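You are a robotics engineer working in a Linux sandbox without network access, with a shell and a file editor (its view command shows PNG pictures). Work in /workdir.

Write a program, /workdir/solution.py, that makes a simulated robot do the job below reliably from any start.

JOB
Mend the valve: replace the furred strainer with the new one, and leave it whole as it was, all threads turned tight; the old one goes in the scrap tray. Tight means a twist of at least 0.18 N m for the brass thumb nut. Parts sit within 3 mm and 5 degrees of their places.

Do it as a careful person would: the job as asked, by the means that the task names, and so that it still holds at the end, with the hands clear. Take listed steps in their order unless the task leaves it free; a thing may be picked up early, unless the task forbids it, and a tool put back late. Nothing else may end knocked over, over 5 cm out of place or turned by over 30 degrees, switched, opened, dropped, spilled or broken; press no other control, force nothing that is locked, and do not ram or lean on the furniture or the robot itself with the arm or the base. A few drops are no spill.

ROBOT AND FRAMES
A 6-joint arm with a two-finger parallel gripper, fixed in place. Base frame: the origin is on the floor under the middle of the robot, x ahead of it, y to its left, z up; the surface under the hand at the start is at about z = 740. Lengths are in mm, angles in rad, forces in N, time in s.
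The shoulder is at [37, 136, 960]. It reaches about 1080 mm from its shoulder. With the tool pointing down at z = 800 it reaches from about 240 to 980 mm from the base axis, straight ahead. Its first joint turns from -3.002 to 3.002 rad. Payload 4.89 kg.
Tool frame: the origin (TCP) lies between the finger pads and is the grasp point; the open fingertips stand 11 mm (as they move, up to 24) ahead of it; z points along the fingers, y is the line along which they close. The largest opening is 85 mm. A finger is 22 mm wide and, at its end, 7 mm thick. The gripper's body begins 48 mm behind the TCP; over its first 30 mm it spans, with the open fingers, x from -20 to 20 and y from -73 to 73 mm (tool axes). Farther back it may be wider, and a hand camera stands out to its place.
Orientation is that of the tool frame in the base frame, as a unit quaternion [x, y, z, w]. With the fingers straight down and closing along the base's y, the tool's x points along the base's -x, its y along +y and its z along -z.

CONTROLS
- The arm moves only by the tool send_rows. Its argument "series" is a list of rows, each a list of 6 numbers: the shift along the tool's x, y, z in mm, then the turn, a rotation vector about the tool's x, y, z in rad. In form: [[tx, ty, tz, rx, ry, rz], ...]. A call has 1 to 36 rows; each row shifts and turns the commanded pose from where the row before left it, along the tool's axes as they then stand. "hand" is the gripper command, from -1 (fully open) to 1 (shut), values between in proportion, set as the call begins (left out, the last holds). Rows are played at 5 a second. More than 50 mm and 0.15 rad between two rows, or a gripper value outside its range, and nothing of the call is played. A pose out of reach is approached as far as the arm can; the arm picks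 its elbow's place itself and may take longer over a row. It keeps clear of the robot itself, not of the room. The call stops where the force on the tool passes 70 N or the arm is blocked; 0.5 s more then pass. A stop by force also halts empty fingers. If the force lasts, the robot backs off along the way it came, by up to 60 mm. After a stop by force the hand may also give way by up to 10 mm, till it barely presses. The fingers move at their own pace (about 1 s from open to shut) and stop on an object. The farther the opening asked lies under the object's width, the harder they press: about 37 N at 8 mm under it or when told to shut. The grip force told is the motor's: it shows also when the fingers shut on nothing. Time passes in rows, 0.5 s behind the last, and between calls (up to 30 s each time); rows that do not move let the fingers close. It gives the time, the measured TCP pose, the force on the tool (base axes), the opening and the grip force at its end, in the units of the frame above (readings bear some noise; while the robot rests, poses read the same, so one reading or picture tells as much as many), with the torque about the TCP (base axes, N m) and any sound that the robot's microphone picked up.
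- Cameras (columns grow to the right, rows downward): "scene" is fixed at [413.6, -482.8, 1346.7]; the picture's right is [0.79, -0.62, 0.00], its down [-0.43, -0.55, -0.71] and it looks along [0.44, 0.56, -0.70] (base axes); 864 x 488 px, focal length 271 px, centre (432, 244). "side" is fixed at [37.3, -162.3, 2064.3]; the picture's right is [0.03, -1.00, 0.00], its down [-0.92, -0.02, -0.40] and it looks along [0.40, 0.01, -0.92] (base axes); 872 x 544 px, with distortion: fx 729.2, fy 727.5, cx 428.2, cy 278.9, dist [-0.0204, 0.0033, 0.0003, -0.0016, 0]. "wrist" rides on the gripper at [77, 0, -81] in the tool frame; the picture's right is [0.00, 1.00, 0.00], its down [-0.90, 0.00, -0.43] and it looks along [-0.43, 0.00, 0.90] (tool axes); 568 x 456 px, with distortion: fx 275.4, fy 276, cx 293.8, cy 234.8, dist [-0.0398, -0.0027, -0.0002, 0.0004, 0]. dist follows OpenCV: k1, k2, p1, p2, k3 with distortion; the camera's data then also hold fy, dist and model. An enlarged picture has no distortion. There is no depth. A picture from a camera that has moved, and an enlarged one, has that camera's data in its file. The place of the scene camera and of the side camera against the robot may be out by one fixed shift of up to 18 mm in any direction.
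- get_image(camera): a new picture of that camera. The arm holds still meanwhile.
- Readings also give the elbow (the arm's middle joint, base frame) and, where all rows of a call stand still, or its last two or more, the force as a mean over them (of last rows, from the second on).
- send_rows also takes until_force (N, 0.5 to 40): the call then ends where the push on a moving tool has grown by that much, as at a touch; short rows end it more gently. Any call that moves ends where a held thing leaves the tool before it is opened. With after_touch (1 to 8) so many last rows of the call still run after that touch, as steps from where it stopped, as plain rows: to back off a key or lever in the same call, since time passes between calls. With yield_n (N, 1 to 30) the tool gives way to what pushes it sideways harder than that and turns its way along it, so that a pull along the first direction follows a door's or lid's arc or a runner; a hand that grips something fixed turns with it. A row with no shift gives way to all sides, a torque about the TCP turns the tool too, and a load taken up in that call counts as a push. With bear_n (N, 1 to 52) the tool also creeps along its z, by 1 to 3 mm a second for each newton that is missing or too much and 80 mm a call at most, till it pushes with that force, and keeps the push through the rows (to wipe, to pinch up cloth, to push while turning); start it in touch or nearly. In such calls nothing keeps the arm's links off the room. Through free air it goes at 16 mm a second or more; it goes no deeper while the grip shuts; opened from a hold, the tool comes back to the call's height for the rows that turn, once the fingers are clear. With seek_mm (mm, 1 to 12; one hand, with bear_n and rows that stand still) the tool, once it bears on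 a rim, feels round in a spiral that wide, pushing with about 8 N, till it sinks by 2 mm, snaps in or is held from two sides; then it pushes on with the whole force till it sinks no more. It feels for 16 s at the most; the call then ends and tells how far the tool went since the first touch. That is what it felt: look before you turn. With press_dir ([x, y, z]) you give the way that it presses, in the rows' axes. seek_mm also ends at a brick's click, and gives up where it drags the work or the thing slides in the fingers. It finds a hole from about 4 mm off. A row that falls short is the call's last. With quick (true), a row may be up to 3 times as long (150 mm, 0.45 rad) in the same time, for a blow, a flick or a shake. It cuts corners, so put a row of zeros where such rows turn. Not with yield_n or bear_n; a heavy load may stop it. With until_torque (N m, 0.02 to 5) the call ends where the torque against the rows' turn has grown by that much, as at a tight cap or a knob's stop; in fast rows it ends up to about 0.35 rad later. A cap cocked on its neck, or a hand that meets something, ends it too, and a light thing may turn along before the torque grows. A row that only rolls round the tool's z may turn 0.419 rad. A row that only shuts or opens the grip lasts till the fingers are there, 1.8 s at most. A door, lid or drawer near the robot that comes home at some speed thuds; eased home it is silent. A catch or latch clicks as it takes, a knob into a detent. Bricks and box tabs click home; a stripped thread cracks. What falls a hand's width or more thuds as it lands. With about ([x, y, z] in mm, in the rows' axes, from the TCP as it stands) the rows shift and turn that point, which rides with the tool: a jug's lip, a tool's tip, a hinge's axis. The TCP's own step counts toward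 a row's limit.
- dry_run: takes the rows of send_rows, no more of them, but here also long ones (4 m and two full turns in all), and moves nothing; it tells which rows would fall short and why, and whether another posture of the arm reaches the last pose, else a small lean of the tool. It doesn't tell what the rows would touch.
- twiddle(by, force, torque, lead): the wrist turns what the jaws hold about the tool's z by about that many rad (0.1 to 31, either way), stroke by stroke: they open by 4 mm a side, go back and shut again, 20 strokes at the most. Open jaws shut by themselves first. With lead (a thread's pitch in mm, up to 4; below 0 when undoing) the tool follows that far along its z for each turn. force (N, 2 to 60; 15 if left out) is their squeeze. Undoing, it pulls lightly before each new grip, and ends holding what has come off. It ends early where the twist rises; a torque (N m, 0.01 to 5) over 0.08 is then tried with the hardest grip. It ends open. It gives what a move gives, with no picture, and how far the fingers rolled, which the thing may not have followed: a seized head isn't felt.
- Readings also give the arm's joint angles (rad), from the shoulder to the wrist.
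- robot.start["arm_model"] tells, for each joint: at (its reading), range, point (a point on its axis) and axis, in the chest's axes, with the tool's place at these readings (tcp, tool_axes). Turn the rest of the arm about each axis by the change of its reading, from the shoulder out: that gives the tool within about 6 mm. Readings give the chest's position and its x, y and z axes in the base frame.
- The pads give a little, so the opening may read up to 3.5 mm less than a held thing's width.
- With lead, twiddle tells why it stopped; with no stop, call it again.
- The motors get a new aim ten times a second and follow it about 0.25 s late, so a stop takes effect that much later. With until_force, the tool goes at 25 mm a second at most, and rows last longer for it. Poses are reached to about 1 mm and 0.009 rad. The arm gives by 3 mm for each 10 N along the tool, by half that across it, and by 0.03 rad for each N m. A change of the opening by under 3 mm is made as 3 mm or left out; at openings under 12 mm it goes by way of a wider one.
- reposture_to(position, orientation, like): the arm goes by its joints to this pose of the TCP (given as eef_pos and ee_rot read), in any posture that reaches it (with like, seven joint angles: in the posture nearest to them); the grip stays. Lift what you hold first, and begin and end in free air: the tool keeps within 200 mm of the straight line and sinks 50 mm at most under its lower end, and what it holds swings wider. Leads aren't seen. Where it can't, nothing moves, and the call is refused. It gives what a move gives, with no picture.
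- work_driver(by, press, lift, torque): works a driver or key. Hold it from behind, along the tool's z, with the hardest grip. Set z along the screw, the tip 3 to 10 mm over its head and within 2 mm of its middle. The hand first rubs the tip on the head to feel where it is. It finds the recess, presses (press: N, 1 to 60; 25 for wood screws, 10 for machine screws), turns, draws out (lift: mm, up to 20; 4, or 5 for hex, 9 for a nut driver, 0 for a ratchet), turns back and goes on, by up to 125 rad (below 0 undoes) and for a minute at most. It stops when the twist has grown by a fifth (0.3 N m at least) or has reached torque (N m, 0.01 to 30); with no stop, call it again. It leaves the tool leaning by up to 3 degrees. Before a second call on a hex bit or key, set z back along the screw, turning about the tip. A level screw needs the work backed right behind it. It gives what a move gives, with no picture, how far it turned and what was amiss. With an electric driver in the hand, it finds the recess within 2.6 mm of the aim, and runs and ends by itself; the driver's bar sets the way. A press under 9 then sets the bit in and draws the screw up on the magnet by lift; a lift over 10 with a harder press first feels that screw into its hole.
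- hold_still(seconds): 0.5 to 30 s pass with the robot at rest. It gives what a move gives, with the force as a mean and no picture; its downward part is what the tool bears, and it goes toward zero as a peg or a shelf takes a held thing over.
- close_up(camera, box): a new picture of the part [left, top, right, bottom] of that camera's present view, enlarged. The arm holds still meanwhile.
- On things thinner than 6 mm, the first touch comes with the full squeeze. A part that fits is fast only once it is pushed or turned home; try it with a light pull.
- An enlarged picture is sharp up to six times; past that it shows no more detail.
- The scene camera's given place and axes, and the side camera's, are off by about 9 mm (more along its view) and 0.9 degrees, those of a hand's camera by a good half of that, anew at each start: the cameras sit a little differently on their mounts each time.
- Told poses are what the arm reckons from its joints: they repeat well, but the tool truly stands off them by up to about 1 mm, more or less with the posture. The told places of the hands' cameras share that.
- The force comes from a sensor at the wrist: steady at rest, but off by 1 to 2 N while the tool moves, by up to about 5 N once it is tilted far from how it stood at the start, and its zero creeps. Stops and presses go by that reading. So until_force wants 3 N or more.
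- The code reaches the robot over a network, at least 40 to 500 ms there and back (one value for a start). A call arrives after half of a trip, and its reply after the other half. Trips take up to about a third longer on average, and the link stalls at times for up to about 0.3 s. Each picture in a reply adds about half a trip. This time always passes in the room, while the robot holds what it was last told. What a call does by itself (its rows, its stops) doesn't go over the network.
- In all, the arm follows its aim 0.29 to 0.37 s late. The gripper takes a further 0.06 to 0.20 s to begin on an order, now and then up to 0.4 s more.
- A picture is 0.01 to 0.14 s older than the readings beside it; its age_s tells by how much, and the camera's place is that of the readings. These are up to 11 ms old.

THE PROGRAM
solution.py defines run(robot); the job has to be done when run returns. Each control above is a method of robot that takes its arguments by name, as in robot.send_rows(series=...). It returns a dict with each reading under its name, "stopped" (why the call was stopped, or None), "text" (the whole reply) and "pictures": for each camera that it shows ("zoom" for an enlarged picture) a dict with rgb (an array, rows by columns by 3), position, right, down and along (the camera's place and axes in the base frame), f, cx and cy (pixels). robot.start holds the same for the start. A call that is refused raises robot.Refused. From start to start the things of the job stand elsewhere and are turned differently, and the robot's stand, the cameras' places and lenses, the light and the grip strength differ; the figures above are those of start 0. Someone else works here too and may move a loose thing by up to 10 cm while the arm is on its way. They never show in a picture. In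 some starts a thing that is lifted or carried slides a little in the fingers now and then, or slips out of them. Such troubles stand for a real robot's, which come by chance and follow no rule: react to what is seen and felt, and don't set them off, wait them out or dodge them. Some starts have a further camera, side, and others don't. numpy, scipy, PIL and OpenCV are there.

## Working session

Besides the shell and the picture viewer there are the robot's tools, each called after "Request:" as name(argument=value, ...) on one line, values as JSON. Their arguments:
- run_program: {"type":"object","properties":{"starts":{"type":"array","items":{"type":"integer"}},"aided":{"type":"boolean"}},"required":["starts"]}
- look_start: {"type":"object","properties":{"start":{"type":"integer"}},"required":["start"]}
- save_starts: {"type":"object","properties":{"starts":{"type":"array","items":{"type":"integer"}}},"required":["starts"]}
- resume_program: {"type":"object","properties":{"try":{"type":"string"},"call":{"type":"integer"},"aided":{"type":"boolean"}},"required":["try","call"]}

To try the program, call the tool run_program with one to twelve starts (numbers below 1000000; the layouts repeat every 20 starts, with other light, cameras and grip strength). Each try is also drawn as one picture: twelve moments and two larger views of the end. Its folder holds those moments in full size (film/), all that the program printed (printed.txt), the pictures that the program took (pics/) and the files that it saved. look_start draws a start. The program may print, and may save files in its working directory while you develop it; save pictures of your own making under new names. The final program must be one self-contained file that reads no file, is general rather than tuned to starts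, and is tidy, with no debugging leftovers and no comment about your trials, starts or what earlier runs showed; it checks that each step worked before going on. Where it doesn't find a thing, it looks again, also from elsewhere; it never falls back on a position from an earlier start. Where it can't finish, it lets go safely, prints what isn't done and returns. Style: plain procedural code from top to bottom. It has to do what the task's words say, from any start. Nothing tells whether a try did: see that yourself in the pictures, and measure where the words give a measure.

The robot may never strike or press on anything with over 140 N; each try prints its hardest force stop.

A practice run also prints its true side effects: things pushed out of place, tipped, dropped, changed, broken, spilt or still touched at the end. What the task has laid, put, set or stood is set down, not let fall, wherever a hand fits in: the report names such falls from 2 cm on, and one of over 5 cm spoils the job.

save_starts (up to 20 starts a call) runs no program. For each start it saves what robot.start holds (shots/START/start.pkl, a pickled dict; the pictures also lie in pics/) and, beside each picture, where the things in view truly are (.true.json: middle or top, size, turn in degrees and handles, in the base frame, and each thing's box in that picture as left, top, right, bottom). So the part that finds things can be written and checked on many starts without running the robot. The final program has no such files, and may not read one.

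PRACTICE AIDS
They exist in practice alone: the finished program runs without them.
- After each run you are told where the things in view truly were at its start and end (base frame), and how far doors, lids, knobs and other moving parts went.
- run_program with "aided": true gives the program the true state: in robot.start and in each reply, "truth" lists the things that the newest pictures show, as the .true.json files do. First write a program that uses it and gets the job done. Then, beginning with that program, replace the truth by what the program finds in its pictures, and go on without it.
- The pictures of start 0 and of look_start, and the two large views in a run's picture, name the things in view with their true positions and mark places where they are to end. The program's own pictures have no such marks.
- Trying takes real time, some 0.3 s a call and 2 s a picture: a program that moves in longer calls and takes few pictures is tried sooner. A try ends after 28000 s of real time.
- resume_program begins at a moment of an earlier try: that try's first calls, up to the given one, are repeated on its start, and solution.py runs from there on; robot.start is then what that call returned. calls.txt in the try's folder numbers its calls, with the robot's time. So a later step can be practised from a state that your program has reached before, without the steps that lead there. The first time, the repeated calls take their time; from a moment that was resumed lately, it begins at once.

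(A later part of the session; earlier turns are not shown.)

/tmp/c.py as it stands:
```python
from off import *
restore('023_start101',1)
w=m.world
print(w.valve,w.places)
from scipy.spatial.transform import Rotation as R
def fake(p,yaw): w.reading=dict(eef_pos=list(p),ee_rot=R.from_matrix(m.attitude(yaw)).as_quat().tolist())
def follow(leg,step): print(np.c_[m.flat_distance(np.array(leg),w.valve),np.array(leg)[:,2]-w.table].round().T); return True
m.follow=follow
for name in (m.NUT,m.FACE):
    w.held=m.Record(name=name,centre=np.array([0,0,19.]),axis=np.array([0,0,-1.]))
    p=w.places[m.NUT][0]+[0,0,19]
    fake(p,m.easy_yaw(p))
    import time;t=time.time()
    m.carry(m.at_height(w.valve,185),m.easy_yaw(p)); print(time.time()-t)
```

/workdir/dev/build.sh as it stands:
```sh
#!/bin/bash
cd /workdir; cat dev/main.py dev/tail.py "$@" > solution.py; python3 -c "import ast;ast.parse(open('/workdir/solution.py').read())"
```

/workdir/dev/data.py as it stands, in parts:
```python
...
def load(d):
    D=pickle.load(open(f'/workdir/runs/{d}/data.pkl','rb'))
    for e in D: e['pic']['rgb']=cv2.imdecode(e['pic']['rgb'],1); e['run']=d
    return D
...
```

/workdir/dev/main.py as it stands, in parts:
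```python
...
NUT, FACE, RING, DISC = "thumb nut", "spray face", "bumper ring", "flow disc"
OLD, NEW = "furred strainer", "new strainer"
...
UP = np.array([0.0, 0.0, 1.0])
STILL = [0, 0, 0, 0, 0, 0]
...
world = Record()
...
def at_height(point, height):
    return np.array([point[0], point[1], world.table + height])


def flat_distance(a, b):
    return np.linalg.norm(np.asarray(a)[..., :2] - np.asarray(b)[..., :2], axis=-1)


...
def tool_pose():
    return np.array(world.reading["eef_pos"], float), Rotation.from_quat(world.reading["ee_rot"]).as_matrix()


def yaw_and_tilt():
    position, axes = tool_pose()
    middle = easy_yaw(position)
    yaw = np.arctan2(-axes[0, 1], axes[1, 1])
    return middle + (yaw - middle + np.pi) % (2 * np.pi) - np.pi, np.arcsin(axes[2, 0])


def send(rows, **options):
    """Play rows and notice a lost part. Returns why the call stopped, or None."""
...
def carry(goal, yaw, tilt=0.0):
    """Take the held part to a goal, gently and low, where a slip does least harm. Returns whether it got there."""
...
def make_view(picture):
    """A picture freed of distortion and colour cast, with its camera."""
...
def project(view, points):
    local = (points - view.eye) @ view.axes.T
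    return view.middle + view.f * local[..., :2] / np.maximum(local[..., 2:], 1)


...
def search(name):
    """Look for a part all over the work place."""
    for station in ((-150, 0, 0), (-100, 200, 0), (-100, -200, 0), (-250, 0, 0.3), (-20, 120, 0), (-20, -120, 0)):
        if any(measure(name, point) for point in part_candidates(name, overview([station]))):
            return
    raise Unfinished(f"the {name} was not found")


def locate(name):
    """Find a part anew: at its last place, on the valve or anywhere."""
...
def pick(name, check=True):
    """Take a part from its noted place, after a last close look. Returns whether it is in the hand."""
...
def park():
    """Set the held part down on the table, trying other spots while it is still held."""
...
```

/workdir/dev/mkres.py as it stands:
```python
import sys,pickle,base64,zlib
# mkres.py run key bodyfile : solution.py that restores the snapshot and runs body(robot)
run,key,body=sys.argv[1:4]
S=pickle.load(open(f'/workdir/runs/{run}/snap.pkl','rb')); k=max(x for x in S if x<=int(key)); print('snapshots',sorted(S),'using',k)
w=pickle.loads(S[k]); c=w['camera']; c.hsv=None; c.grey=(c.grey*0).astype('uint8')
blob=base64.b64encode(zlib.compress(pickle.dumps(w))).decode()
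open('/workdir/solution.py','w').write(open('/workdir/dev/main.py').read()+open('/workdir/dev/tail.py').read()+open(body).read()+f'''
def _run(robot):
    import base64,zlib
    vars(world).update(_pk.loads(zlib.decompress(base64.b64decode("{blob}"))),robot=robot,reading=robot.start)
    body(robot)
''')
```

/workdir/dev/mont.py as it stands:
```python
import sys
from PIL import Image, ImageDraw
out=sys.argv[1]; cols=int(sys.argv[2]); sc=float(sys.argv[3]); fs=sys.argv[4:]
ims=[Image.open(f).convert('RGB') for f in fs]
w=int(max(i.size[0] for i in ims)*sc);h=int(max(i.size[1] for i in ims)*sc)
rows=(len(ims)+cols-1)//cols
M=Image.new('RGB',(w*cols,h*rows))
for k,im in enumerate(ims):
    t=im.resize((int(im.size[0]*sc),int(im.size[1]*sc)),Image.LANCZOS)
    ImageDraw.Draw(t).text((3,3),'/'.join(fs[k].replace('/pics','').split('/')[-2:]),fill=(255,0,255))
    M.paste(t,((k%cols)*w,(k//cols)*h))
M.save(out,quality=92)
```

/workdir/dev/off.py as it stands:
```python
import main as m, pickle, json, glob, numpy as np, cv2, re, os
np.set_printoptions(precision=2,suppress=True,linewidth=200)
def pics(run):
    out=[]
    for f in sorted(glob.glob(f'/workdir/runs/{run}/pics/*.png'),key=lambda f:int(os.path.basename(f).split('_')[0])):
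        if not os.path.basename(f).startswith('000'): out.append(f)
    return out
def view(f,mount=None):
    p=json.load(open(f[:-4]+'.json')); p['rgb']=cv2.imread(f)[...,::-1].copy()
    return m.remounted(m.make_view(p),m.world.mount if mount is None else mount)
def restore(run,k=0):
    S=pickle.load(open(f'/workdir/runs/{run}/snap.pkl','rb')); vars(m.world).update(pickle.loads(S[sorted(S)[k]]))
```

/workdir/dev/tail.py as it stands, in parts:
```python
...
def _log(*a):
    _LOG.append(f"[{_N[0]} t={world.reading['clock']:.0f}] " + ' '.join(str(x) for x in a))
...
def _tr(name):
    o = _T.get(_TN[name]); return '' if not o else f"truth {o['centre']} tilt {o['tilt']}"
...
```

```bash
cd /workdir/dev; cp /tmp/c.py c.py; python3 c.py
```

```text
[559.23 110.83 880.94] {'thumb nut': (array([503.23, -77.17, 747.5 ]), array([-0.  , -0.01,  1.  ])), 'spray face': (array([559.23, 110.83, 875.94]), array([0., 0., 1.])), 'bumper ring': (array([559.23, 110.83, 857.44]), array([0., 0., 1.])), 'flow disc': (array([559.23, 110.83, 866.44]), array([0., 0., 1.])), 'furred strainer': (array([559.23, 110.83, 852.94]), array([0., 0., 1.])), 'new strainer': (array([456.25, 163.27, 747.54]), array([0., 0., 1.]))}
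[[196.]
 [ 58.]]
[[180. 163. 147. 131. 114.  98.  82.  65.  49.  33.  16.   0.   0.]
 [ 58.  58.  82. 130. 136. 142. 154. 180. 192. 192. 192. 190. 185.]]
0.01870584487915039
[[196.]
 [ 55.]]
[[180. 163. 147. 131. 114.  98.  82.  65.  49.  33.  16.   0.   0.]
 [ 55.  55.  85. 121. 121. 145. 172. 184. 193. 193. 193. 193. 185.]]
0.017960548400878906
```

Request:
run_program(starts=[107,108,109,110,111,112,113,114,115,116,117,118], aided=true)

```text
start 107: the program ran to its end; ended at 758 s after 392 calls; force stops 0; side effects: none; picture: runs/024_start107/film.png
truly, at the start (base frame, mm): new strainer middle [524.0, 68.0, 749.0], turned -110.0 degrees; blue bumper ring middle [509.0, -40.0, 858.0], turned -90.0 degrees; spray face middle [509.0, -40.0, 876.0], turned -90.0 degrees; brass thumb nut middle [509.0, -40.0, 889.0], turned -90.0 degrees; scrap tray top [505.0, -242.0, 744.0], turned -105.0 degrees; scrap tray middle [505.0, -242.0, 752.0], turned -105.0 degrees; leaflet middle [832.0, 0.0, 873.0], turned -79.0 degrees
truly, at the end (base frame, mm): new strainer middle [509.0, -40.0, 853.0], turned -110.0 degrees; blue bumper ring middle [509.0, -41.0, 858.0], turned -111.0 degrees; spray face middle [510.0, -40.0, 876.0], turned -82.0 degrees; brass thumb nut middle [509.0, -40.0, 889.0], turned -23.0 degrees; furred strainer middle [506.0, -245.0, 753.0], turned -110.0 degrees; scrap tray top [505.0, -242.0, 744.0], turned -105.0 degrees; scrap tray middle [505.0, -242.0, 752.0], turned -105.0 degrees; leaflet middle [832.0, 0.0, 873.0], turned -79.0 degrees
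The valve is mended and its nut is tight; the furred strainer is in the scrap tray.

start 108: the program ran to its end; ended at 835 s after 375 calls; force stops 0; side effects: none; picture: runs/024_start108/film.png
truly, at the start (base frame, mm): new strainer middle [692.0, 236.0, 749.0], turned 90.0 degrees; blue bumper ring middle [659.0, 110.0, 858.0], turned -90.0 degrees; spray face middle [659.0, 110.0, 876.0], turned -90.0 degrees; brass thumb nut middle [659.0, 110.0, 889.0], turned -90.0 degrees; scrap tray top [789.0, -116.0, 744.0], turned -90.0 degrees
truly, at the end (base frame, mm): new strainer middle [659.0, 111.0, 853.0], turned 90.0 degrees; blue bumper ring middle [659.0, 111.0, 858.0], turned -77.0 degrees; spray face middle [659.0, 111.0, 876.0], turned -110.0 degrees; brass thumb nut middle [659.0, 110.0, 889.0], turned -48.0 degrees; furred strainer middle [791.0, -118.0, 753.0], turned -106.0 degrees; scrap tray top [789.0, -116.0, 744.0], turned -90.0 degrees; leaflet middle [930.0, 218.0, 873.0], turned -83.0 degrees; scrap tray middle [789.0, -116.0, 752.0], turned -90.0 degrees
The valve is mended and its nut is tight; the furred strainer is in the scrap tray.

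start 109: the program ran to its end; ended at 694 s after 375 calls; force stops 0; side effects: none; picture: runs/024_start109/film.png
truly, at the start (base frame, mm): new strainer middle [720.0, 183.0, 749.0], turned 12.0 degrees; blue bumper ring middle [709.0, 60.0, 858.0], turned -90.0 degrees; spray face middle [709.0, 60.0, 876.0], turned -90.0 degrees; brass thumb nut middle [709.0, 60.0, 889.0], turned -90.0 degrees; scrap tray top [741.0, -207.0, 744.0], turned -79.0 degrees
truly, at the end (base frame, mm): new strainer middle [708.0, 61.0, 853.0], turned 12.0 degrees; blue bumper ring middle [709.0, 62.0, 858.0], turned -106.0 degrees; spray face middle [708.0, 60.0, 876.0], turned -78.0 degrees; brass thumb nut middle [709.0, 60.0, 889.0], turned -52.0 degrees; furred strainer middle [742.0, -208.0, 753.0], turned -109.0 degrees; scrap tray top [741.0, -207.0, 744.0], turned -79.0 degrees; leaflet middle [920.0, 103.0, 873.0], turned -85.0 degrees; scrap tray middle [741.0, -207.0, 752.0], turned -79.0 degrees
The valve is mended and its nut is tight; the furred strainer is in the scrap tray.

start 110: the program ran to its end; ended at 785 s after 372 calls; force stops 0; side effects: none; picture: runs/024_start110/film.png
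truly, at the start (base frame, mm): new strainer middle [699.0, -24.0, 749.0], turned 47.0 degrees; blue bumper ring middle [559.0, 10.0, 858.0], turned -90.0 degrees; spray face middle [559.0, 10.0, 876.0], turned -90.0 degrees; brass thumb nut middle [559.0, 10.0, 889.0], turned -90.0 degrees; scrap tray top [639.0, -162.0, 744.0], turned -80.0 degrees
truly, at the end (base frame, mm): new strainer middle [559.0, 11.0, 853.0], turned 48.0 degrees; blue bumper ring middle [559.0, 9.0, 858.0], turned -73.0 degrees; spray face middle [560.0, 10.0, 876.0], turned -69.0 degrees; brass thumb nut middle [559.0, 10.0, 889.0], turned -25.0 degrees; furred strainer middle [640.0, -163.0, 753.0], turned -103.0 degrees; scrap tray top [639.0, -162.0, 744.0], turned -80.0 degrees; scrap tray middle [639.0, -162.0, 752.0], turned -80.0 degrees; leaflet middle [887.0, -67.0, 873.0], turned -102.0 degrees
The valve is mended and its nut is tight; the furred strainer is in the scrap tray.

start 111: the program ran to its end; ended at 710 s after 389 calls; force stops 0; side effects: none; picture: runs/024_start111/film.png
truly, at the start (base frame, mm): new strainer middle [555.0, 261.0, 749.0], turned 134.0 degrees; blue bumper ring middle [609.0, 60.0, 858.0], turned -90.0 degrees; spray face middle [609.0, 60.0, 876.0], turned -90.0 degrees; brass thumb nut middle [609.0, 60.0, 889.0], turned -90.0 degrees; scrap tray top [668.0, -115.0, 744.0], turned -97.0 degrees
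truly, at the end (base frame, mm): new strainer middle [609.0, 59.0, 853.0], turned 134.0 degrees; blue bumper ring middle [609.0, 59.0, 858.0], turned -95.0 degrees; spray face middle [609.0, 60.0, 876.0], turned -109.0 degrees; brass thumb nut middle [609.0, 60.0, 889.0], turned -44.0 degrees; furred strainer middle [669.0, -117.0, 753.0], turned -104.0 degrees; scrap tray top [668.0, -115.0, 744.0], turned -97.0 degrees; scrap tray middle [668.0, -115.0, 752.0], turned -97.0 degrees; leaflet middle [955.0, 59.0, 873.0], turned -97.0 degrees
The valve is mended and its nut is tight; the furred strainer is in the scrap tray.

start 112: the program ran to its end; ended at 696 s after 376 calls; force stops 0; side effects: none; picture: runs/024_start112/film.png
truly, at the start (base frame, mm): new strainer middle [699.0, 250.0, 749.0], turned -18.0 degrees; blue bumper ring middle [609.0, 60.0, 858.0], turned -90.0 degrees; spray face middle [609.0, 60.0, 876.0], turned -90.0 degrees; brass thumb nut middle [609.0, 60.0, 889.0], turned -90.0 degrees; scrap tray top [499.0, -135.0, 744.0], turned -120.0 degrees; leaflet middle [885.0, 146.0, 873.0], turned -101.0 degrees
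truly, at the end (base frame, mm): new strainer middle [610.0, 60.0, 853.0], turned -18.0 degrees; blue bumper ring middle [610.0, 59.0, 858.0], turned -97.0 degrees; spray face middle [610.0, 60.0, 876.0], turned -72.0 degrees; brass thumb nut middle [609.0, 60.0, 889.0], turned -46.0 degrees; furred strainer middle [500.0, -138.0, 753.0], turned -67.0 degrees; scrap tray top [499.0, -135.0, 744.0], turned -120.0 degrees; leaflet middle [885.0, 146.0, 873.0], turned -101.0 degrees; scrap tray middle [499.0, -135.0, 752.0], turned -120.0 degrees
The valve is mended and its nut is tight; the furred strainer is in the scrap tray.

start 113: the program ran to its end; ended at 721 s after 398 calls; force stops 0; side effects: none; picture: runs/024_start113/film.png
truly, at the start (base frame, mm): new strainer middle [510.0, -156.0, 749.0], turned -54.0 degrees; blue bumper ring middle [559.0, -40.0, 858.0], turned -90.0 degrees; spray face middle [559.0, -40.0, 876.0], turned -90.0 degrees; brass thumb nut middle [559.0, -40.0, 889.0], turned -90.0 degrees; scrap tray top [579.0, -269.0, 744.0], turned -95.0 degrees
truly, at the end (base frame, mm): new strainer middle [559.0, -40.0, 853.0], turned -52.0 degrees; blue bumper ring middle [561.0, -39.0, 858.0], turned -79.0 degrees; spray face middle [560.0, -40.0, 876.0], turned 21.0 degrees; brass thumb nut middle [559.0, -40.0, 889.0], turned -26.0 degrees; furred strainer middle [580.0, -270.0, 753.0], turned -110.0 degrees; scrap tray top [579.0, -269.0, 744.0], turned -95.0 degrees; leaflet middle [793.0, -32.0, 873.0], turned -88.0 degrees; scrap tray middle [579.0, -269.0, 752.0], turned -95.0 degrees
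The valve is mended and its nut is tight; the furred strainer is in the scrap tray.

start 114: the program ran to its end; ended at 766 s after 375 calls; force stops 0; side effects: none; picture: runs/024_start114/film.png
truly, at the start (base frame, mm): new strainer middle [697.0, 123.0, 749.0], turned -34.0 degrees; blue bumper ring middle [659.0, 10.0, 858.0], turned -90.0 degrees; spray face middle [659.0, 10.0, 876.0], turned -90.0 degrees; brass thumb nut middle [659.0, 10.0, 889.0], turned -90.0 degrees; scrap tray top [733.0, -158.0, 744.0], turned -68.0 degrees
truly, at the end (base frame, mm): new strainer middle [659.0, 11.0, 853.0], turned -35.0 degrees; blue bumper ring middle [660.0, 10.0, 858.0], turned -108.0 degrees; spray face middle [659.0, 11.0, 876.0], turned -79.0 degrees; brass thumb nut middle [659.0, 10.0, 889.0], turned -57.0 degrees; furred strainer middle [734.0, -159.0, 753.0], turned -101.0 degrees; scrap tray top [733.0, -158.0, 744.0], turned -68.0 degrees; scrap tray middle [733.0, -158.0, 752.0], turned -68.0 degrees; leaflet middle [992.0, 23.0, 873.0], turned -97.0 degrees
The valve is mended and its nut is tight; the furred strainer is in the scrap tray.

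start 115: the program ran to its end; ended at 782 s after 375 calls; force stops 0; side effects: none; picture: runs/024_start115/film.png
truly, at the start (base frame, mm): new strainer middle [394.0, 36.0, 749.0], turned 45.0 degrees; blue bumper ring middle [509.0, 60.0, 858.0], turned -90.0 degrees; spray face middle [509.0, 60.0, 876.0], turned -90.0 degrees; brass thumb nut middle [509.0, 60.0, 889.0], turned -90.0 degrees; scrap tray top [522.0, -124.0, 744.0], turned -92.0 degrees
truly, at the end (base frame, mm): new strainer middle [509.0, 60.0, 853.0], turned 46.0 degrees; blue bumper ring middle [509.0, 60.0, 858.0], turned -102.0 degrees; spray face middle [509.0, 61.0, 876.0], turned -75.0 degrees; brass thumb nut middle [509.0, 60.0, 889.0], turned -25.0 degrees; furred strainer middle [522.0, -125.0, 753.0], turned -108.0 degrees; scrap tray top [522.0, -124.0, 744.0], turned -92.0 degrees; leaflet middle [764.0, 132.0, 873.0], turned -104.0 degrees; scrap tray middle [522.0, -124.0, 752.0], turned -92.0 degrees
The valve is mended and its nut is tight; the furred strainer is in the scrap tray.

start 116: the program ran to its end; ended at 808 s after 432 calls; force stops 0; side effects: none; picture: runs/024_start116/film.png
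truly, at the start (base frame, mm): new strainer middle [559.0, 55.0, 749.0], turned -116.0 degrees; blue bumper ring middle [659.0, 10.0, 858.0], turned -90.0 degrees; spray face middle [659.0, 10.0, 876.0], turned -90.0 degrees; brass thumb nut middle [659.0, 10.0, 889.0], turned -90.0 degrees; scrap tray top [625.0, -224.0, 744.0], turned -92.0 degrees
truly, at the end (base frame, mm): new strainer middle [659.0, 10.0, 853.0], turned -109.0 degrees; blue bumper ring middle [659.0, 10.0, 858.0], turned -72.0 degrees; spray face middle [659.0, 9.0, 876.0], turned -105.0 degrees; brass thumb nut middle [659.0, 10.0, 889.0], turned -17.0 degrees; furred strainer middle [627.0, -226.0, 753.0], turned -108.0 degrees; scrap tray top [625.0, -224.0, 744.0], turned -92.0 degrees; scrap tray middle [625.0, -224.0, 752.0], turned -92.0 degrees; leaflet middle [964.0, 122.0, 873.0], turned -71.0 degrees
The valve is mended and its nut is tight; the furred strainer is in the scrap tray.

start 117: the program ran to its end; ended at 763 s after 390 calls; force stops 0; side effects: none; picture: runs/024_start117/film.png
truly, at the start (base frame, mm): new strainer middle [630.0, 137.0, 749.0], turned -46.0 degrees; blue bumper ring middle [659.0, 10.0, 858.0], turned -90.0 degrees; spray face middle [659.0, 10.0, 876.0], turned -90.0 degrees; brass thumb nut middle [659.0, 10.0, 889.0], turned -90.0 degrees; scrap tray top [542.0, -230.0, 744.0], turned -121.0 degrees; scrap tray middle [542.0, -230.0, 752.0], turned -121.0 degrees
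truly, at the end (base frame, mm): new strainer middle [659.0, 10.0, 853.0], turned -46.0 degrees; blue bumper ring middle [658.0, 10.0, 858.0], turned -103.0 degrees; spray face middle [659.0, 10.0, 876.0], turned -79.0 degrees; brass thumb nut middle [659.0, 10.0, 889.0], turned -57.0 degrees; furred strainer middle [542.0, -232.0, 753.0], turned -70.0 degrees; scrap tray top [542.0, -230.0, 744.0], turned -121.0 degrees; leaflet middle [905.0, 68.0, 873.0], turned -82.0 degrees; scrap tray middle [542.0, -230.0, 752.0], turned -121.0 degrees
The valve is mended and its nut is tight; the furred strainer is in the scrap tray.

start 118: the program ran to its end; ended at 686 s after 392 calls; force stops 0; side effects: none; picture: runs/024_start118/film.png
truly, at the start (base frame, mm): new strainer middle [507.0, 188.0, 749.0], turned 65.0 degrees; blue bumper ring middle [609.0, 60.0, 858.0], turned -90.0 degrees; spray face middle [609.0, 60.0, 876.0], turned -90.0 degrees; brass thumb nut middle [609.0, 60.0, 889.0], turned -90.0 degrees; scrap tray top [559.0, -128.0, 744.0], turned -80.0 degrees
truly, at the end (base frame, mm): new strainer middle [610.0, 60.0, 853.0], turned 66.0 degrees; blue bumper ring middle [610.0, 59.0, 858.0], turned -110.0 degrees; spray face middle [609.0, 60.0, 876.0], turned -75.0 degrees; brass thumb nut middle [609.0, 60.0, 888.0], turned -65.0 degrees; furred strainer middle [560.0, -129.0, 753.0], turned -109.0 degrees; scrap tray top [559.0, -128.0, 744.0], turned -80.0 degrees; leaflet middle [828.0, 125.0, 873.0], turned -95.0 degrees; scrap tray middle [559.0, -128.0, 752.0], turned -80.0 degrees
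The valve is mended and its nut is tight; the furred strainer is in the scrap tray.
```

```bash
cd /workdir; cat > dev/sum.sh <<'E'
#!/bin/bash
for d in /workdir/runs/$1_*; do echo "== $(basename $d) $(grep tighten_nut $d/log.txt | awk '{printf "%.2f ", $4}')"; grep -E '!!|SEEK|False' $d/log.txt | grep -v -E 'turn_nut|nut_is_free|carry False' | sed -e 's/send_rows {} stopped in//; s/the held thing left the tool; the commanded pose is now the measured one/DROP/; s/cpu=.*//' | cut -c1-170; done
E
chmod +x dev/sum.sh; dev/sum.sh 024; grep -h -E 'fit_part|hover' runs/024_*/log.txt | python3 -c "
import sys,re,collections,numpy as np
D=collections.defaultdict(list)
for l in sys.stdin:
    m=re.search(r'(fit_part|hover)\s+(\w+ \w+).*\] ([\d.]+) (cpu|truth)',l)
    D[m[1],m[2]].append(float(m[3]))
for k,v in sorted(D.items()): print(k,len(v),np.round(np.percentile(v,[0,50,90,100]),2))
"; ls runs/024_start110/pics | grep png | tr '\n' ' '
```

```text
== 024_start107 0.29 
[219 t=411] pick flow disc False None 48.0 0.1 truth [656.0, -159.0, 744.0] tilt 0 
== 024_start108 0.29 
== 024_start109 0.29 
== 024_start110 0.32 
== 024_start111 0.28 
[216 t=387] pick flow disc False None 48.4 0.1 truth [628.0, 276.0, 745.0] tilt 0 
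== 024_start112 0.30 
== 024_start113 0.29 
== 024_start114 0.29 
== 024_start115 0.32 
== 024_start116 0.32 
[143 t=254]    !!  row 5: DROP None [658.9, 10.7, 932.5] [-0.2, 0.0, -0.4] 47.7
[143 t=256] set_down False [658.9  10.7 932.5] 
[177 t=317]    !!  row 18: DROP None [782.9, -106.5, 794.6] [-0.4, -0.1, -0.2] 25.6
[177 t=321] set_down False [ 782.9 -106.5  794.6] 
[222 t=400] pick new strainer False None 52.5 0.1 truth [614.0, 109.0, 749.0] tilt 0 
[323 t=593]    !!  row 8: DROP None [637.4, 129.4, 869.4] [0.1, 0.1, 0.2] 16.8
[323 t=595] lower_onto_stud thumb nut False [637.4 129.4 869.4] None truth [635.0, 146.0, 747.0] tilt 0 
== 024_start117 0.32 
[216 t=414] pick flow disc False None 48.4 0.0 truth [504.0, 279.0, 745.0] tilt 0 
== 024_start118 0.34 
[216 t=372] pick flow disc False None 48.0 0.1 truth [415.0, 214.0, 744.0] tilt 0 
('fit_part', 'bumper ring') 14 [0.15 0.21 0.24 0.27]
('fit_part', 'flow disc') 22 [0.18 0.23 0.27 0.36]
('fit_part', 'furred strainer') 12 [0.18 0.23 0.29 0.34]
('fit_part', 'new strainer') 29 [ 0.15  0.27  1.75 11.95]
('fit_part', 'spray face') 15 [ 0.23  0.32  7.26 17.95]
('fit_part', 'thumb nut') 25 [0.19 0.27 0.31 0.36]
('hover', 'bumper ring') 12 [0.06 0.09 0.11 0.13]
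('hover', 'flow disc') 15 [0.09 0.15 1.26 2.49]
('hover', 'new strainer') 13 [0.08 0.12 0.16 7.43]
('hover', 'spray face') 13 [0.11 0.2  0.23 0.25]
('hover', 'thumb nut') 13 [0.13 0.17 0.18 0.18]
000_scene.png 000_side.png 000_wrist.png 002_zoom.png 004_zoom.png 007_zoom.png 010_zoom.png 013_zoom.png 016_zoom.png 018_zoom.png 021_zoom.png 031_wrist.png 034_wrist.png 036_wrist.png 039_wrist.png 041_wrist.png 044_wrist.png 046_zoom.png 049_zoom.png 200_wrist.png 219_zoom.png 221_zoom.png 224_wrist.png 228_zoom.png 230_zoom.png 235_zoom.png 250_zoom.png 252_zoom.png 257_zoom.png 271_zoom.png 274_zoom.png 279_zoom.png 293_zoom.png 295_zoom.png 300_zoom.png 314_zoom.png 317_zoom.png 322_zoom.png 419_zoom.png 422_zoom.png 
```

```bash
cd /workdir; python3 dev/mont.py v/a.jpg 3 0.9 runs/024_start110/pics/{235,257,279,300,322,422}_zoom.png; grep -B4 -A3 'flow disc False' runs/024_start118/log.txt | cut -c1-170;  grep -B4 -A3 'flow disc False' runs/024_start107/log.txt | cut -c1-170
```

```text
[211 t=364] fit_part    flow disc [397.84 267.58 744.13] [0. 0. 1.] 0.23 cpu=0.0
[211 t=364] measure flow disc True [397.85 267.8  744.88] truth [397.0, 268.0, 744.0] tilt 0 cpu=0.1
[212 t=364] plan_grip flow disc 0.0 0.0 cpu=0.3
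[216 t=372] fit_pose    hover flow disc [ 16.99 -51.17   0.  ] 1.74 truth [415.0, 214.0, 744.0] tilt 0 cpu=0.0
[216 t=372] pick flow disc False None 48.0 0.1 truth [415.0, 214.0, 744.0] tilt 0 cpu=0.4
[222 t=381] fit_part    flow disc [415.89 213.46 744.25] [0. 0. 1.] 0.25 cpu=0.0
[226 t=387] fit_part    flow disc [415.83 213.44 744.42] [0. 0. 1.] 0.25 cpu=0.0
[226 t=387] measure flow disc True [415.89 213.46 744.25] truth [415.0, 214.0, 744.0] tilt 0 cpu=0.1
[211 t=398] measure flow disc True [ 597.28 -144.33  743.94] truth [597.0, -144.0, 744.0] tilt 0 cpu=0.1
[214 t=404] tray_outline [ 505.93 -244.32  759.34] None cpu=0.0
[215 t=404] plan_grip flow disc -1.0 0.0 cpu=0.5
[219 t=411] fit_pose    hover flow disc [ 59.42 -15.08   0.  ] 0.55 truth [656.0, -159.0, 744.0] tilt 0 cpu=0.0
[219 t=411] pick flow disc False None 48.0 0.1 truth [656.0, -159.0, 744.0] tilt 0 cpu=0.6
[225 t=422] fit_part    flow disc [ 656.38 -160.06  742.66] [0. 0. 1.] 0.2 cpu=0.0
[229 t=429] fit_part    flow disc [ 656.33 -159.94  742.6 ] [0. 0. 1.] 0.18 cpu=0.0
[229 t=429] measure flow disc True [ 656.38 -160.06  742.66] truth [656.0, -159.0, 744.0] tilt 0 cpu=0.1
```

View /workdir/v/a.jpg

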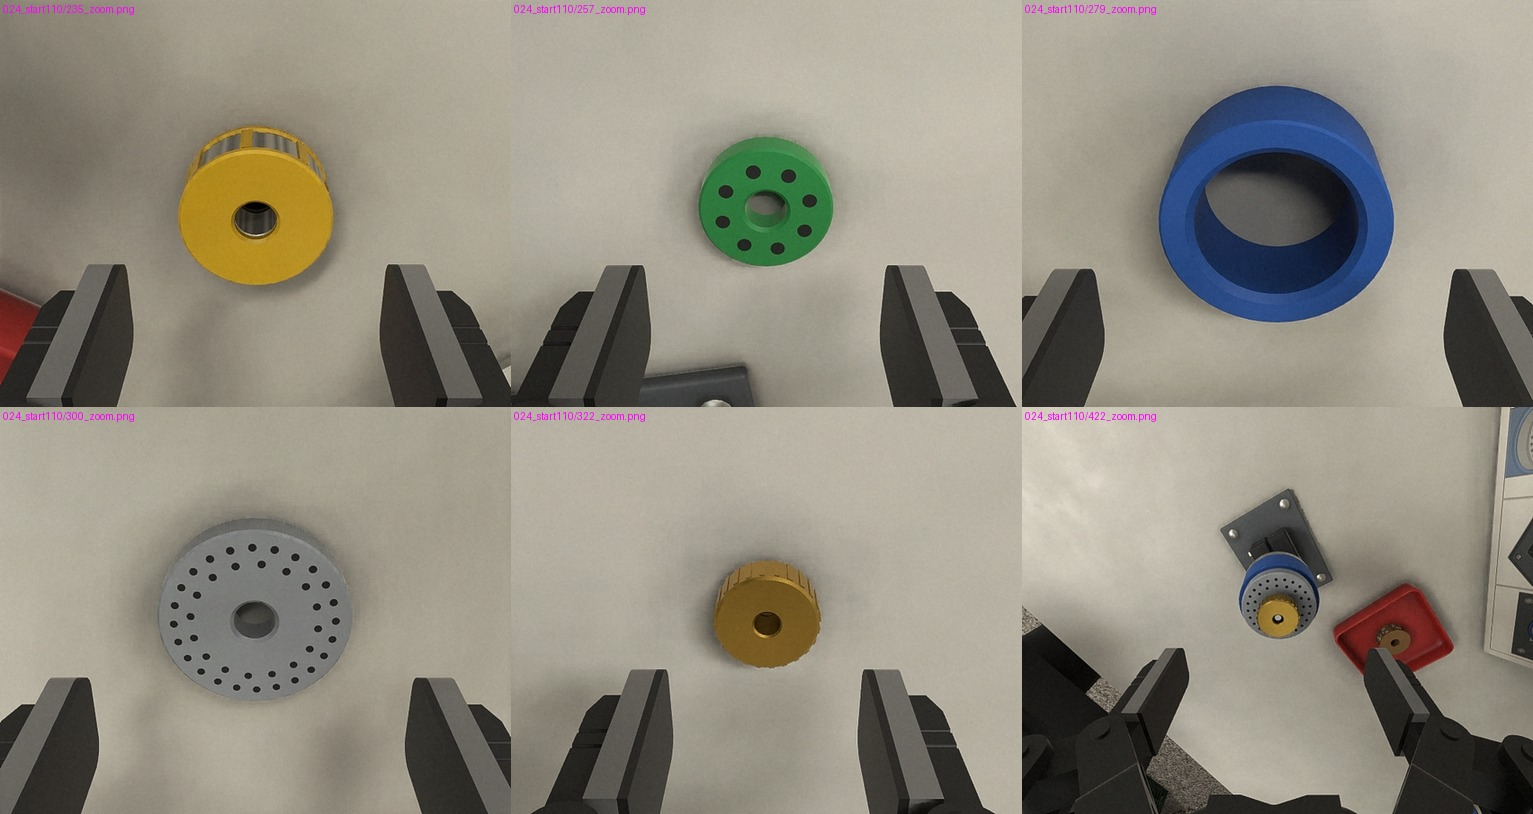

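```bash
cd /workdir/dev; cat > b2.py <<'E'
def body(robot):
    cam=np.array(robot.start['pictures']['scene']['position']) if 'scene' in robot.start.get('pictures',{}) else None
    p=world.robot.get_image(camera='scene')['pictures']['scene']; sv=make_view(p); cam=sv.eye
    def show(name):
        carry(at_height(tool_pose()[0],330),*yaw_and_tilt())
        pos,ax=tool_pose(); q0=world.reading['ee_rot']; j0=world.reading.get('joint_angles') or world.reading.get('joint angles')
        goal=np.array([520,0,1150.]); d=cam-goal; d/=np.linalg.norm(d)
        z=d-0.45*UP; z/=np.linalg.norm(z)
        for sgn in (1,-1):
            y=sgn*np.cross(UP,z); y/=np.linalg.norm(y); R=np.c_[np.cross(y,z),y,z]
            try:
                world.reading=world.robot.reposture_to(position=goal.tolist(),orientation=Rotation.from_matrix(R).as_quat().tolist()); break
            except robot.Refused as e: print(e)
        px=project(sv,goal+20*z)
        r=world.robot.close_up(camera='scene',box=[int(px[0]-50),int(px[1]-35),int(px[0]+50),int(px[1]+35)])
        cv2.imwrite('under_'+name.split()[1]+'.png',r['pictures']['zoom']['rgb'][...,::-1])
        world.reading=world.robot.reposture_to(position=pos.tolist(),orientation=q0,**({'like':j0} if j0 else {}))
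        park()
    print([k for k in robot.start])
    for name in (FACE,RING,DISC):
        pick(name); show(name)
    locate(NEW); pick(NEW); show(NEW)
E
python3 mkres.py 024_start110 200 b2.py; python3 - <<'E'
import pickle
print(sorted(pickle.load(open('/workdir/runs/024_start110/snap.pkl','rb'))))
E
grep -n -E 'survey|take_off' ../runs/024_start110/log.txt; sed -n 1,12p ../runs/024_start110/calls.txt | cut -c1-120;  sed -n 120,135p ../runs/024_start110/calls.txt | cut -c1-120; wc -l ../runs/024_start110/calls.txt; python3 -c "
import json;print(json.load(open('/workdir/runs/024_start110/pics/000_scene.json')))"
```

```text
snapshots [38, 119, 133, 147, 161, 186, 205, 225, 245, 265, 370] using 186
[38, 119, 133, 147, 161, 186, 205, 225, 245, 265, 370]
20:[38 t=71] survey cpu=1.1
38:[119 t=239] take_off thumb nut cpu=0.0
44:[133 t=271] take_off spray face cpu=0.1
50:[147 t=300] take_off bumper ring cpu=0.0
56:[161 t=328] take_off flow disc cpu=0.0
1 2.4 s send_rows
2 2.8 s close_up
3 4.8 s send_rows
4 5.2 s close_up
5 9.4 s send_rows
6 9.7 s close_up
7 11.9 s send_rows
8 12.3 s close_up
9 17.1 s send_rows
10 17.4 s close_up
11 22.2 s send_rows
12 22.6 s close_up
120 240.5 s send_rows
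121 242.9 s send_rows
122 247.5 s send_rows
123 248.9 s send_rows
124 250.6 s send_rows
125 252.9 s send_rows
126 255.1 s send_rows
127 256.4 s send_rows
128 256.7 s dry_run
129 258.5 s send_rows
130 263.9 s send_rows
131 266.8 s send_rows
132 268.8 s send_rows
133 270.6 s send_rows
134 272.1 s send_rows
135 274.4 s send_rows
372 ../runs/024_start110/calls.txt
{'position': [398.1, -482.4, 1503.0], 'right': [0.9946, 0.1036, 0.0], 'down': [0.0849, -0.8154, -0.5727], 'along': [-0.0593, 0.5696, -0.8198], 'f': 324.6, 'cx': 432.0, 'cy': 244.0, 'age_s': 0.081}
```

```bash
cd /workdir/dev; python3 mkres.py 024_start110 119 b2.py
```

```text
snapshots [38, 119, 133, 147, 161, 186, 205, 225, 245, 265, 370] using 119
```

Request:
resume_program(try="024_start110", call=119, aided=true)

```text
start 110: the program ran to its end; ended at 432 s after 88 calls; force stops 0; side effects: none; picture: runs/025_start110/film.png
truly, at the start (base frame, mm): new strainer middle [699.0, -24.0, 749.0], turned 47.0 degrees; blue bumper ring middle [559.0, 10.0, 858.0], turned -90.0 degrees; spray face middle [559.0, 10.0, 876.0], turned -90.0 degrees; brass thumb nut middle [559.0, 10.0, 889.0], turned -90.0 degrees; scrap tray top [639.0, -162.0, 744.0], turned -80.0 degrees
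truly, at the end (base frame, mm): new strainer middle [407.0, 243.0, 749.0], turned 63.0 degrees; flow disc middle [455.0, 87.0, 744.0], turned -84.0 degrees; blue bumper ring middle [659.0, 184.0, 754.0], turned -73.0 degrees; spray face middle [442.0, -153.0, 745.0], turned -68.0 degrees; brass thumb nut middle [528.0, 196.0, 747.0], turned 39.0 degrees; furred strainer middle [559.0, 11.0, 853.0], turned -90.0 degrees; scrap tray top [639.0, -162.0, 744.0], turned -80.0 degrees
['stopped', 'text', 'clock', 'eef_pos', 'ee_rot', 'ft_force', 'wrist_torque', 'opening', 'finger_force', 'joint angles', 'elbow', "joints allow a turn about the tool's z of", 'chest position', 'chest axes', 'truth', 'pictures', 'arm_model']
it found no way there; nothing moved
it found no way there; nothing moved
it found no way there; nothing moved
it found no way there; nothing moved
```

```bash
cd /workdir; ls runs/025_start110; python3 dev/mont.py v/a.jpg 2 0.8 runs/025_start110/under_*.png
```

```text
calls.txt
film
film.png
log.txt
pics
printed.txt
snap.pkl
solution.py
under_disc.png
under_face.png
under_ring.png
under_strainer.png
```

View /workdir/v/a.jpg

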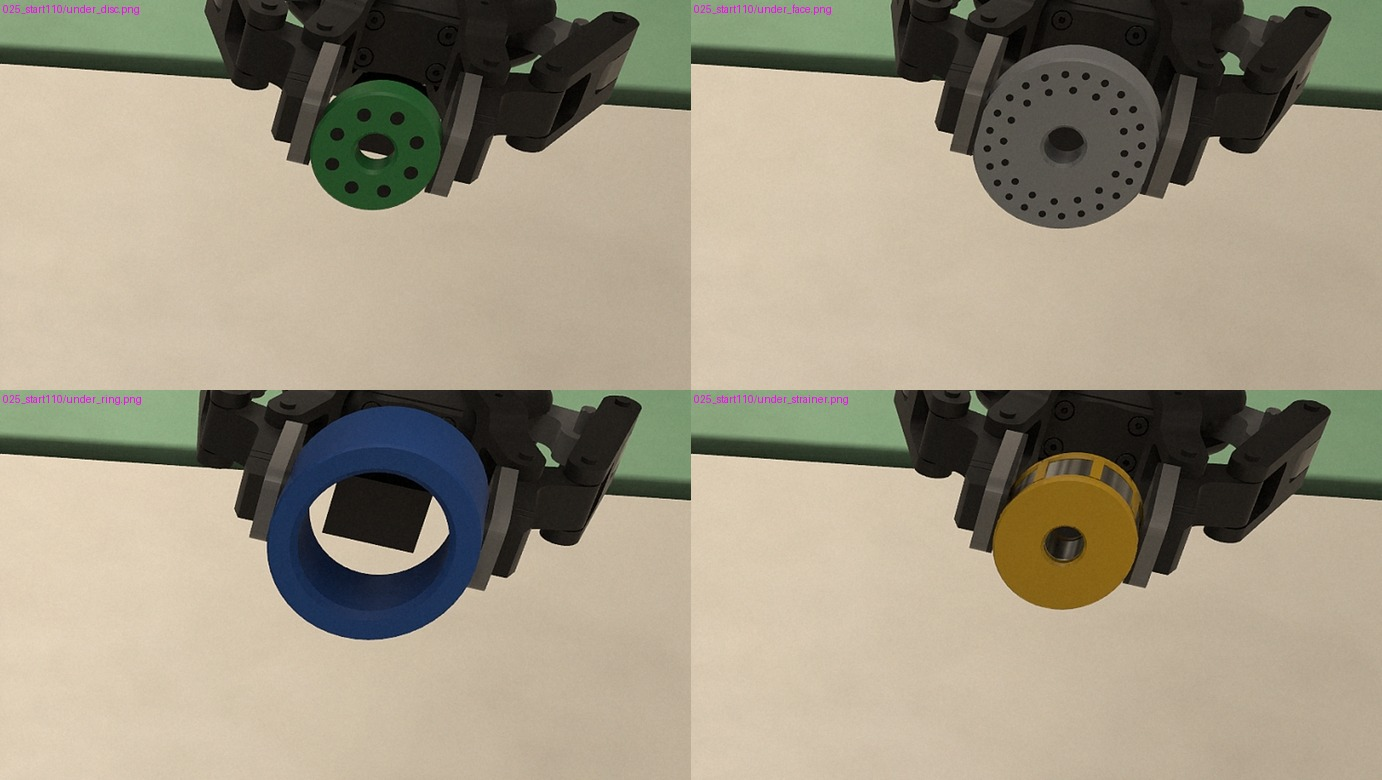

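```bash
cd /workdir/dev; cat > stress.py <<'E'

_follow = follow; _S = Record(n=0, rng=None)
def follow(poses, step, **o):
    if _S.rng is None: _S.rng = np.random.default_rng(int(abs(world.robot.start['eef_pos'][0]) * 1000 + world.robot.start['pictures']['wrist']['rgb'].sum()) + SEED)
    g = _S.rng
    if world.held and step == 18 and len(poses) > 3 and _S.n < 5 and g.random() < P_DROP:
        _S.n += 1
        P = np.array(poses); d = flat_distance(P, world.valve)
        k = int(np.argmin(abs(d - g.uniform(10, 70)))) if g.random() < 0.55 else int(g.integers(len(P)))
        if not _follow(list(P[:k + 1]), step) or not world.held: return False
        name = world.held.name
        tilt = g.uniform(-0.7, 0.7) if d[k] > 75 else 0
        if tilt: _follow([[*P[k, :2], P[k, 2] + 25, P[k, 3], tilt]], step)
        world.held = None; world.places[name] = (at_height(tool_pose()[0], 10), UP)
        send([STILL] * 5, hand=-1)
        _log('   !! STRESS', name, round(d[k]), round(P[k, 2] - world.table), round(tilt, 2), _tr(name))
        return False
    return _follow(poses, step, **o)
SEED = 1; P_DROP = 0.4
E
./build.sh dev/stress.py
```

```text
(no output)
```

Request:
run_program(starts=[119,120,121,122,123,124,125,126], aided=true)

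```text
start 119: the program ran to its end; ended at 234 s after 141 calls; force stops 0; side effects: none; picture: runs/026_start119/film.png
truly, at the start (base frame, mm): new strainer middle [585.0, 194.0, 749.0], turned -164.0 degrees; blue bumper ring middle [559.0, 60.0, 858.0], turned -90.0 degrees; spray face middle [559.0, 60.0, 876.0], turned -90.0 degrees; brass thumb nut middle [559.0, 60.0, 889.0], turned -90.0 degrees; scrap tray top [461.0, -188.0, 744.0], turned -64.0 degrees; leaflet middle [749.0, 34.0, 873.0], turned -90.0 degrees
truly, at the end (base frame, mm): new strainer middle [585.0, 194.0, 749.0], turned -164.0 degrees; blue bumper ring middle [559.0, 60.0, 858.0], turned -90.0 degrees; spray face middle [559.0, 60.0, 876.0], turned -90.0 degrees; brass thumb nut middle [198.0, -93.0, 53.0], turned -79.0 degrees; scrap tray top [461.0, -188.0, 744.0], turned -64.0 degrees; leaflet middle [749.0, 34.0, 873.0], turned -90.0 degrees; scrap tray middle [461.0, -188.0, 752.0], turned -64.0 degrees
Stopped: the thumb nut was not found. Not done: take off the thumb nut, take off the spray face, take off the bumper ring, take off the flow disc, scrap the furred strainer, put on the new strainer, put on the flow disc, put on the bumper ring, put on the spray face, tighten the thumb nut.

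start 120: the program ran to its end; ended at 1043 s after 638 calls; force stops 0; side effects: none; picture: runs/026_start120/film.png
truly, at the start (base frame, mm): new strainer middle [416.0, 70.0, 749.0], turned 71.0 degrees; blue bumper ring middle [509.0, -90.0, 858.0], turned -90.0 degrees; spray face middle [509.0, -90.0, 876.0], turned -90.0 degrees; brass thumb nut middle [509.0, -90.0, 889.0], turned -90.0 degrees; scrap tray top [488.0, -362.0, 744.0], turned -65.0 degrees; scrap tray middle [488.0, -362.0, 752.0], turned -65.0 degrees
truly, at the end (base frame, mm): new strainer middle [510.0, -90.0, 853.0], turned 70.0 degrees; blue bumper ring middle [510.0, -89.0, 858.0], turned 30.0 degrees; spray face middle [509.0, -90.0, 876.0], turned 44.0 degrees; brass thumb nut middle [509.0, -90.0, 889.0], turned -73.0 degrees; furred strainer middle [488.0, -364.0, 753.0], turned -69.0 degrees; scrap tray top [488.0, -363.0, 744.0], turned -65.0 degrees; scrap tray middle [488.0, -363.0, 752.0], turned -65.0 degrees; leaflet middle [864.0, -134.0, 873.0], turned -110.0 degrees
The valve is mended and its nut is tight; the furred strainer is in the scrap tray.

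start 121: the program ran to its end; ended at 949 s after 527 calls; force stops 0; side effects: none; picture: runs/026_start121/film.png
truly, at the start (base frame, mm): new strainer middle [456.0, 163.0, 749.0], turned -52.0 degrees; blue bumper ring middle [559.0, 110.0, 858.0], turned -90.0 degrees; spray face middle [559.0, 110.0, 876.0], turned -90.0 degrees; brass thumb nut middle [559.0, 110.0, 889.0], turned -90.0 degrees; scrap tray top [694.0, -104.0, 744.0], turned -125.0 degrees
truly, at the end (base frame, mm): new strainer middle [559.0, 110.0, 853.0], turned -54.0 degrees; blue bumper ring middle [559.0, 110.0, 858.0], turned -54.0 degrees; spray face middle [560.0, 110.0, 876.0], turned -71.0 degrees; brass thumb nut middle [559.0, 110.0, 889.0], turned 28.0 degrees; furred strainer middle [698.0, -106.0, 753.0], turned -94.0 degrees; scrap tray top [696.0, -105.0, 744.0], turned -126.0 degrees; scrap tray middle [696.0, -105.0, 752.0], turned -126.0 degrees
The valve is mended and its nut is tight; the furred strainer is in the scrap tray.

start 122: the program ran to its end; ended at 597 s after 288 calls; force stops 0; side effects: valve face on the floor; picture: runs/026_start122/film.png
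truly, at the start (base frame, mm): new strainer middle [854.0, 79.0, 749.0], turned -37.0 degrees; blue bumper ring middle [709.0, 60.0, 858.0], turned -90.0 degrees; spray face middle [709.0, 60.0, 876.0], turned -90.0 degrees; brass thumb nut middle [709.0, 60.0, 889.0], turned -90.0 degrees; scrap tray top [617.0, -201.0, 744.0], turned -74.0 degrees
truly, at the end (base frame, mm): new strainer middle [854.0, 79.0, 749.0], turned -37.0 degrees; flow disc middle [709.0, 60.0, 866.0], turned -90.0 degrees; blue bumper ring middle [709.0, 60.0, 858.0], turned -90.0 degrees; spray face middle [-853.0, 3490.0, 26.0], turned -103.0 degrees; brass thumb nut middle [544.0, 63.0, 747.0], turned -95.0 degrees; furred strainer middle [709.0, 60.0, 853.0], turned -90.0 degrees; scrap tray top [617.0, -201.0, 744.0], turned -74.0 degrees; scrap tray middle [617.0, -201.0, 752.0], turned -74.0 degrees; leaflet middle [1024.0, 151.0, 873.0], turned -89.0 degrees
Stopped: the spray face was not found. Not done: take off the spray face, take off the bumper ring, take off the flow disc, scrap the furred strainer, put on the new strainer, put on the flow disc, put on the bumper ring, put on the spray face, tighten the thumb nut.

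start 123: the program ran to its end; ended at 538 s after 260 calls; force stops 0; side effects: none; picture: runs/026_start123/film.png
truly, at the start (base frame, mm): new strainer middle [537.0, -734.0, 749.0], turned 3.0 degrees; blue bumper ring middle [560.0, -659.0, 858.0], turned -180.0 degrees; spray face middle [560.0, -659.0, 876.0], turned -180.0 degrees; brass thumb nut middle [560.0, -659.0, 889.0], turned -180.0 degrees; scrap tray top [258.0, -696.0, 744.0], turned 162.0 degrees; blue wash jet middle [-105.0, -754.0, 757.0], turned -180.0 degrees; blue wash jet middle [-105.0, -804.0, 757.0], turned -180.0 degrees; orange wash jet middle [-55.0, -754.0, 757.0], turned -180.0 degrees; black end plug middle [-55.0, -804.0, 756.0], turned -180.0 degrees; black end plug middle [-105.0, -704.0, 756.0], turned -180.0 degrees; blue wash jet middle [-55.0, -704.0, 757.0], turned -180.0 degrees; jet board middle [-80.0, -729.0, 747.0], turned -180.0 degrees; orange wash jet middle [-105.0, -654.0, 757.0], turned -180.0 degrees; blue wash jet middle [-55.0, -654.0, 757.0], turned -180.0 degrees; bearing ring middle [-80.0, -904.0, 745.0], turned 180.0 degrees
truly, at the end (base frame, mm): new strainer middle [537.0, -734.0, 749.0], turned 3.0 degrees; flow disc middle [560.0, -659.0, 866.0], turned 180.0 degrees; blue bumper ring middle [560.0, -659.0, 858.0], turned -180.0 degrees; spray face middle [495.0, -591.0, 748.0], turned -176.0 degrees; brass thumb nut middle [566.0, -487.0, 753.0], turned 129.0 degrees; furred strainer middle [560.0, -659.0, 853.0], turned -180.0 degrees; scrap tray top [258.0, -696.0, 744.0], turned 162.0 degrees; scrap tray middle [258.0, -696.0, 752.0], turned 162.0 degrees; leaflet middle [563.0, -875.0, 873.0], turned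 180.0 degrees
Stopped: the spray face was not found. Not done: take off the spray face, take off the bumper ring, take off the flow disc, scrap the furred strainer, put on the new strainer, put on the flow disc, put on the bumper ring, put on the spray face, tighten the thumb nut.

start 124: the program ran to its end; ended at 498 s after 261 calls; force stops 0; side effects: none; picture: runs/026_start124/film.png
truly, at the start (base frame, mm): new strainer middle [688.0, 110.0, 749.0], turned -171.0 degrees; blue bumper ring middle [659.0, -40.0, 858.0], turned -90.0 degrees; spray face middle [659.0, -40.0, 876.0], turned -90.0 degrees; brass thumb nut middle [659.0, -40.0, 889.0], turned -90.0 degrees; scrap tray top [685.0, -222.0, 744.0], turned -111.0 degrees; scrap tray middle [685.0, -222.0, 752.0], turned -111.0 degrees
truly, at the end (base frame, mm): new strainer middle [688.0, 110.0, 749.0], turned -171.0 degrees; flow disc middle [659.0, -40.0, 866.0], turned -90.0 degrees; blue bumper ring middle [659.0, -39.0, 858.0], turned -90.0 degrees; spray face middle [589.0, 5.0, 748.0], turned -85.0 degrees; brass thumb nut middle [494.0, -34.0, 753.0], turned -20.0 degrees; furred strainer middle [659.0, -40.0, 853.0], turned -90.0 degrees; scrap tray top [685.0, -222.0, 744.0], turned -111.0 degrees; scrap tray middle [685.0, -222.0, 752.0], turned -111.0 degrees; leaflet middle [914.0, -171.0, 873.0], turned -101.0 degrees
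Stopped: the spray face was not found. Not done: take off the spray face, take off the bumper ring, take off the flow disc, scrap the furred strainer, put on the new strainer, put on the flow disc, put on the bumper ring, put on the spray face, tighten the thumb nut.

start 125: the program ran to its end; ended at 1093 s after 562 calls; force stops 0; side effects: none; picture: runs/026_start125/film.png
truly, at the start (base frame, mm): new strainer middle [568.0, 179.0, 749.0], turned 135.0 degrees; blue bumper ring middle [659.0, 10.0, 858.0], turned -90.0 degrees; spray face middle [659.0, 10.0, 876.0], turned -90.0 degrees; brass thumb nut middle [659.0, 10.0, 889.0], turned -90.0 degrees; scrap tray top [667.0, -193.0, 744.0], turned -61.0 degrees
truly, at the end (base frame, mm): new strainer middle [659.0, 11.0, 853.0], turned -109.0 degrees; blue bumper ring middle [660.0, 11.0, 858.0], turned -75.0 degrees; spray face middle [659.0, 11.0, 876.0], turned 142.0 degrees; brass thumb nut middle [659.0, 10.0, 889.0], turned -137.0 degrees; furred strainer middle [670.0, -196.0, 753.0], turned -83.0 degrees; scrap tray top [668.0, -195.0, 744.0], turned -61.0 degrees; scrap tray middle [668.0, -195.0, 752.0], turned -61.0 degrees; leaflet middle [953.0, 118.0, 873.0], turned -102.0 degrees
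The valve is mended and its nut is tight; the furred strainer is in the scrap tray.

start 126: the program ran to its end; ended at 391 s after 205 calls; force stops 0; side effects: none; picture: runs/026_start126/film.png
truly, at the start (base frame, mm): new strainer middle [627.0, -135.0, 749.0], turned 71.0 degrees; blue bumper ring middle [509.0, 10.0, 858.0], turned -90.0 degrees; spray face middle [509.0, 10.0, 876.0], turned -90.0 degrees; brass thumb nut middle [509.0, 10.0, 889.0], turned -90.0 degrees; scrap tray top [476.0, -264.0, 744.0], turned -103.0 degrees; scrap tray middle [476.0, -264.0, 752.0], turned -103.0 degrees
truly, at the end (base frame, mm): new strainer middle [627.0, -135.0, 749.0], turned 71.0 degrees; flow disc middle [509.0, 10.0, 866.0], turned -90.0 degrees; blue bumper ring middle [509.0, 10.0, 858.0], turned -90.0 degrees; spray face middle [506.0, -239.0, 749.0], turned -127.0 degrees; brass thumb nut middle [465.0, 194.0, 747.0], turned 40.0 degrees; scrap tray top [475.0, -263.0, 744.0], turned -103.0 degrees; scrap tray middle [475.0, -263.0, 752.0], turned -103.0 degrees; blue wash jet middle [554.0, -605.0, 757.0], turned -90.0 degrees; orange wash jet middle [604.0, -605.0, 757.0], turned -90.0 degrees
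Stopped: the spray face was not found. Not done: take off the spray face, take off the bumper ring, take off the flow disc, scrap the furred strainer, put on the new strainer, put on the flow disc, put on the bumper ring, put on the spray face, tighten the thumb nut.
```

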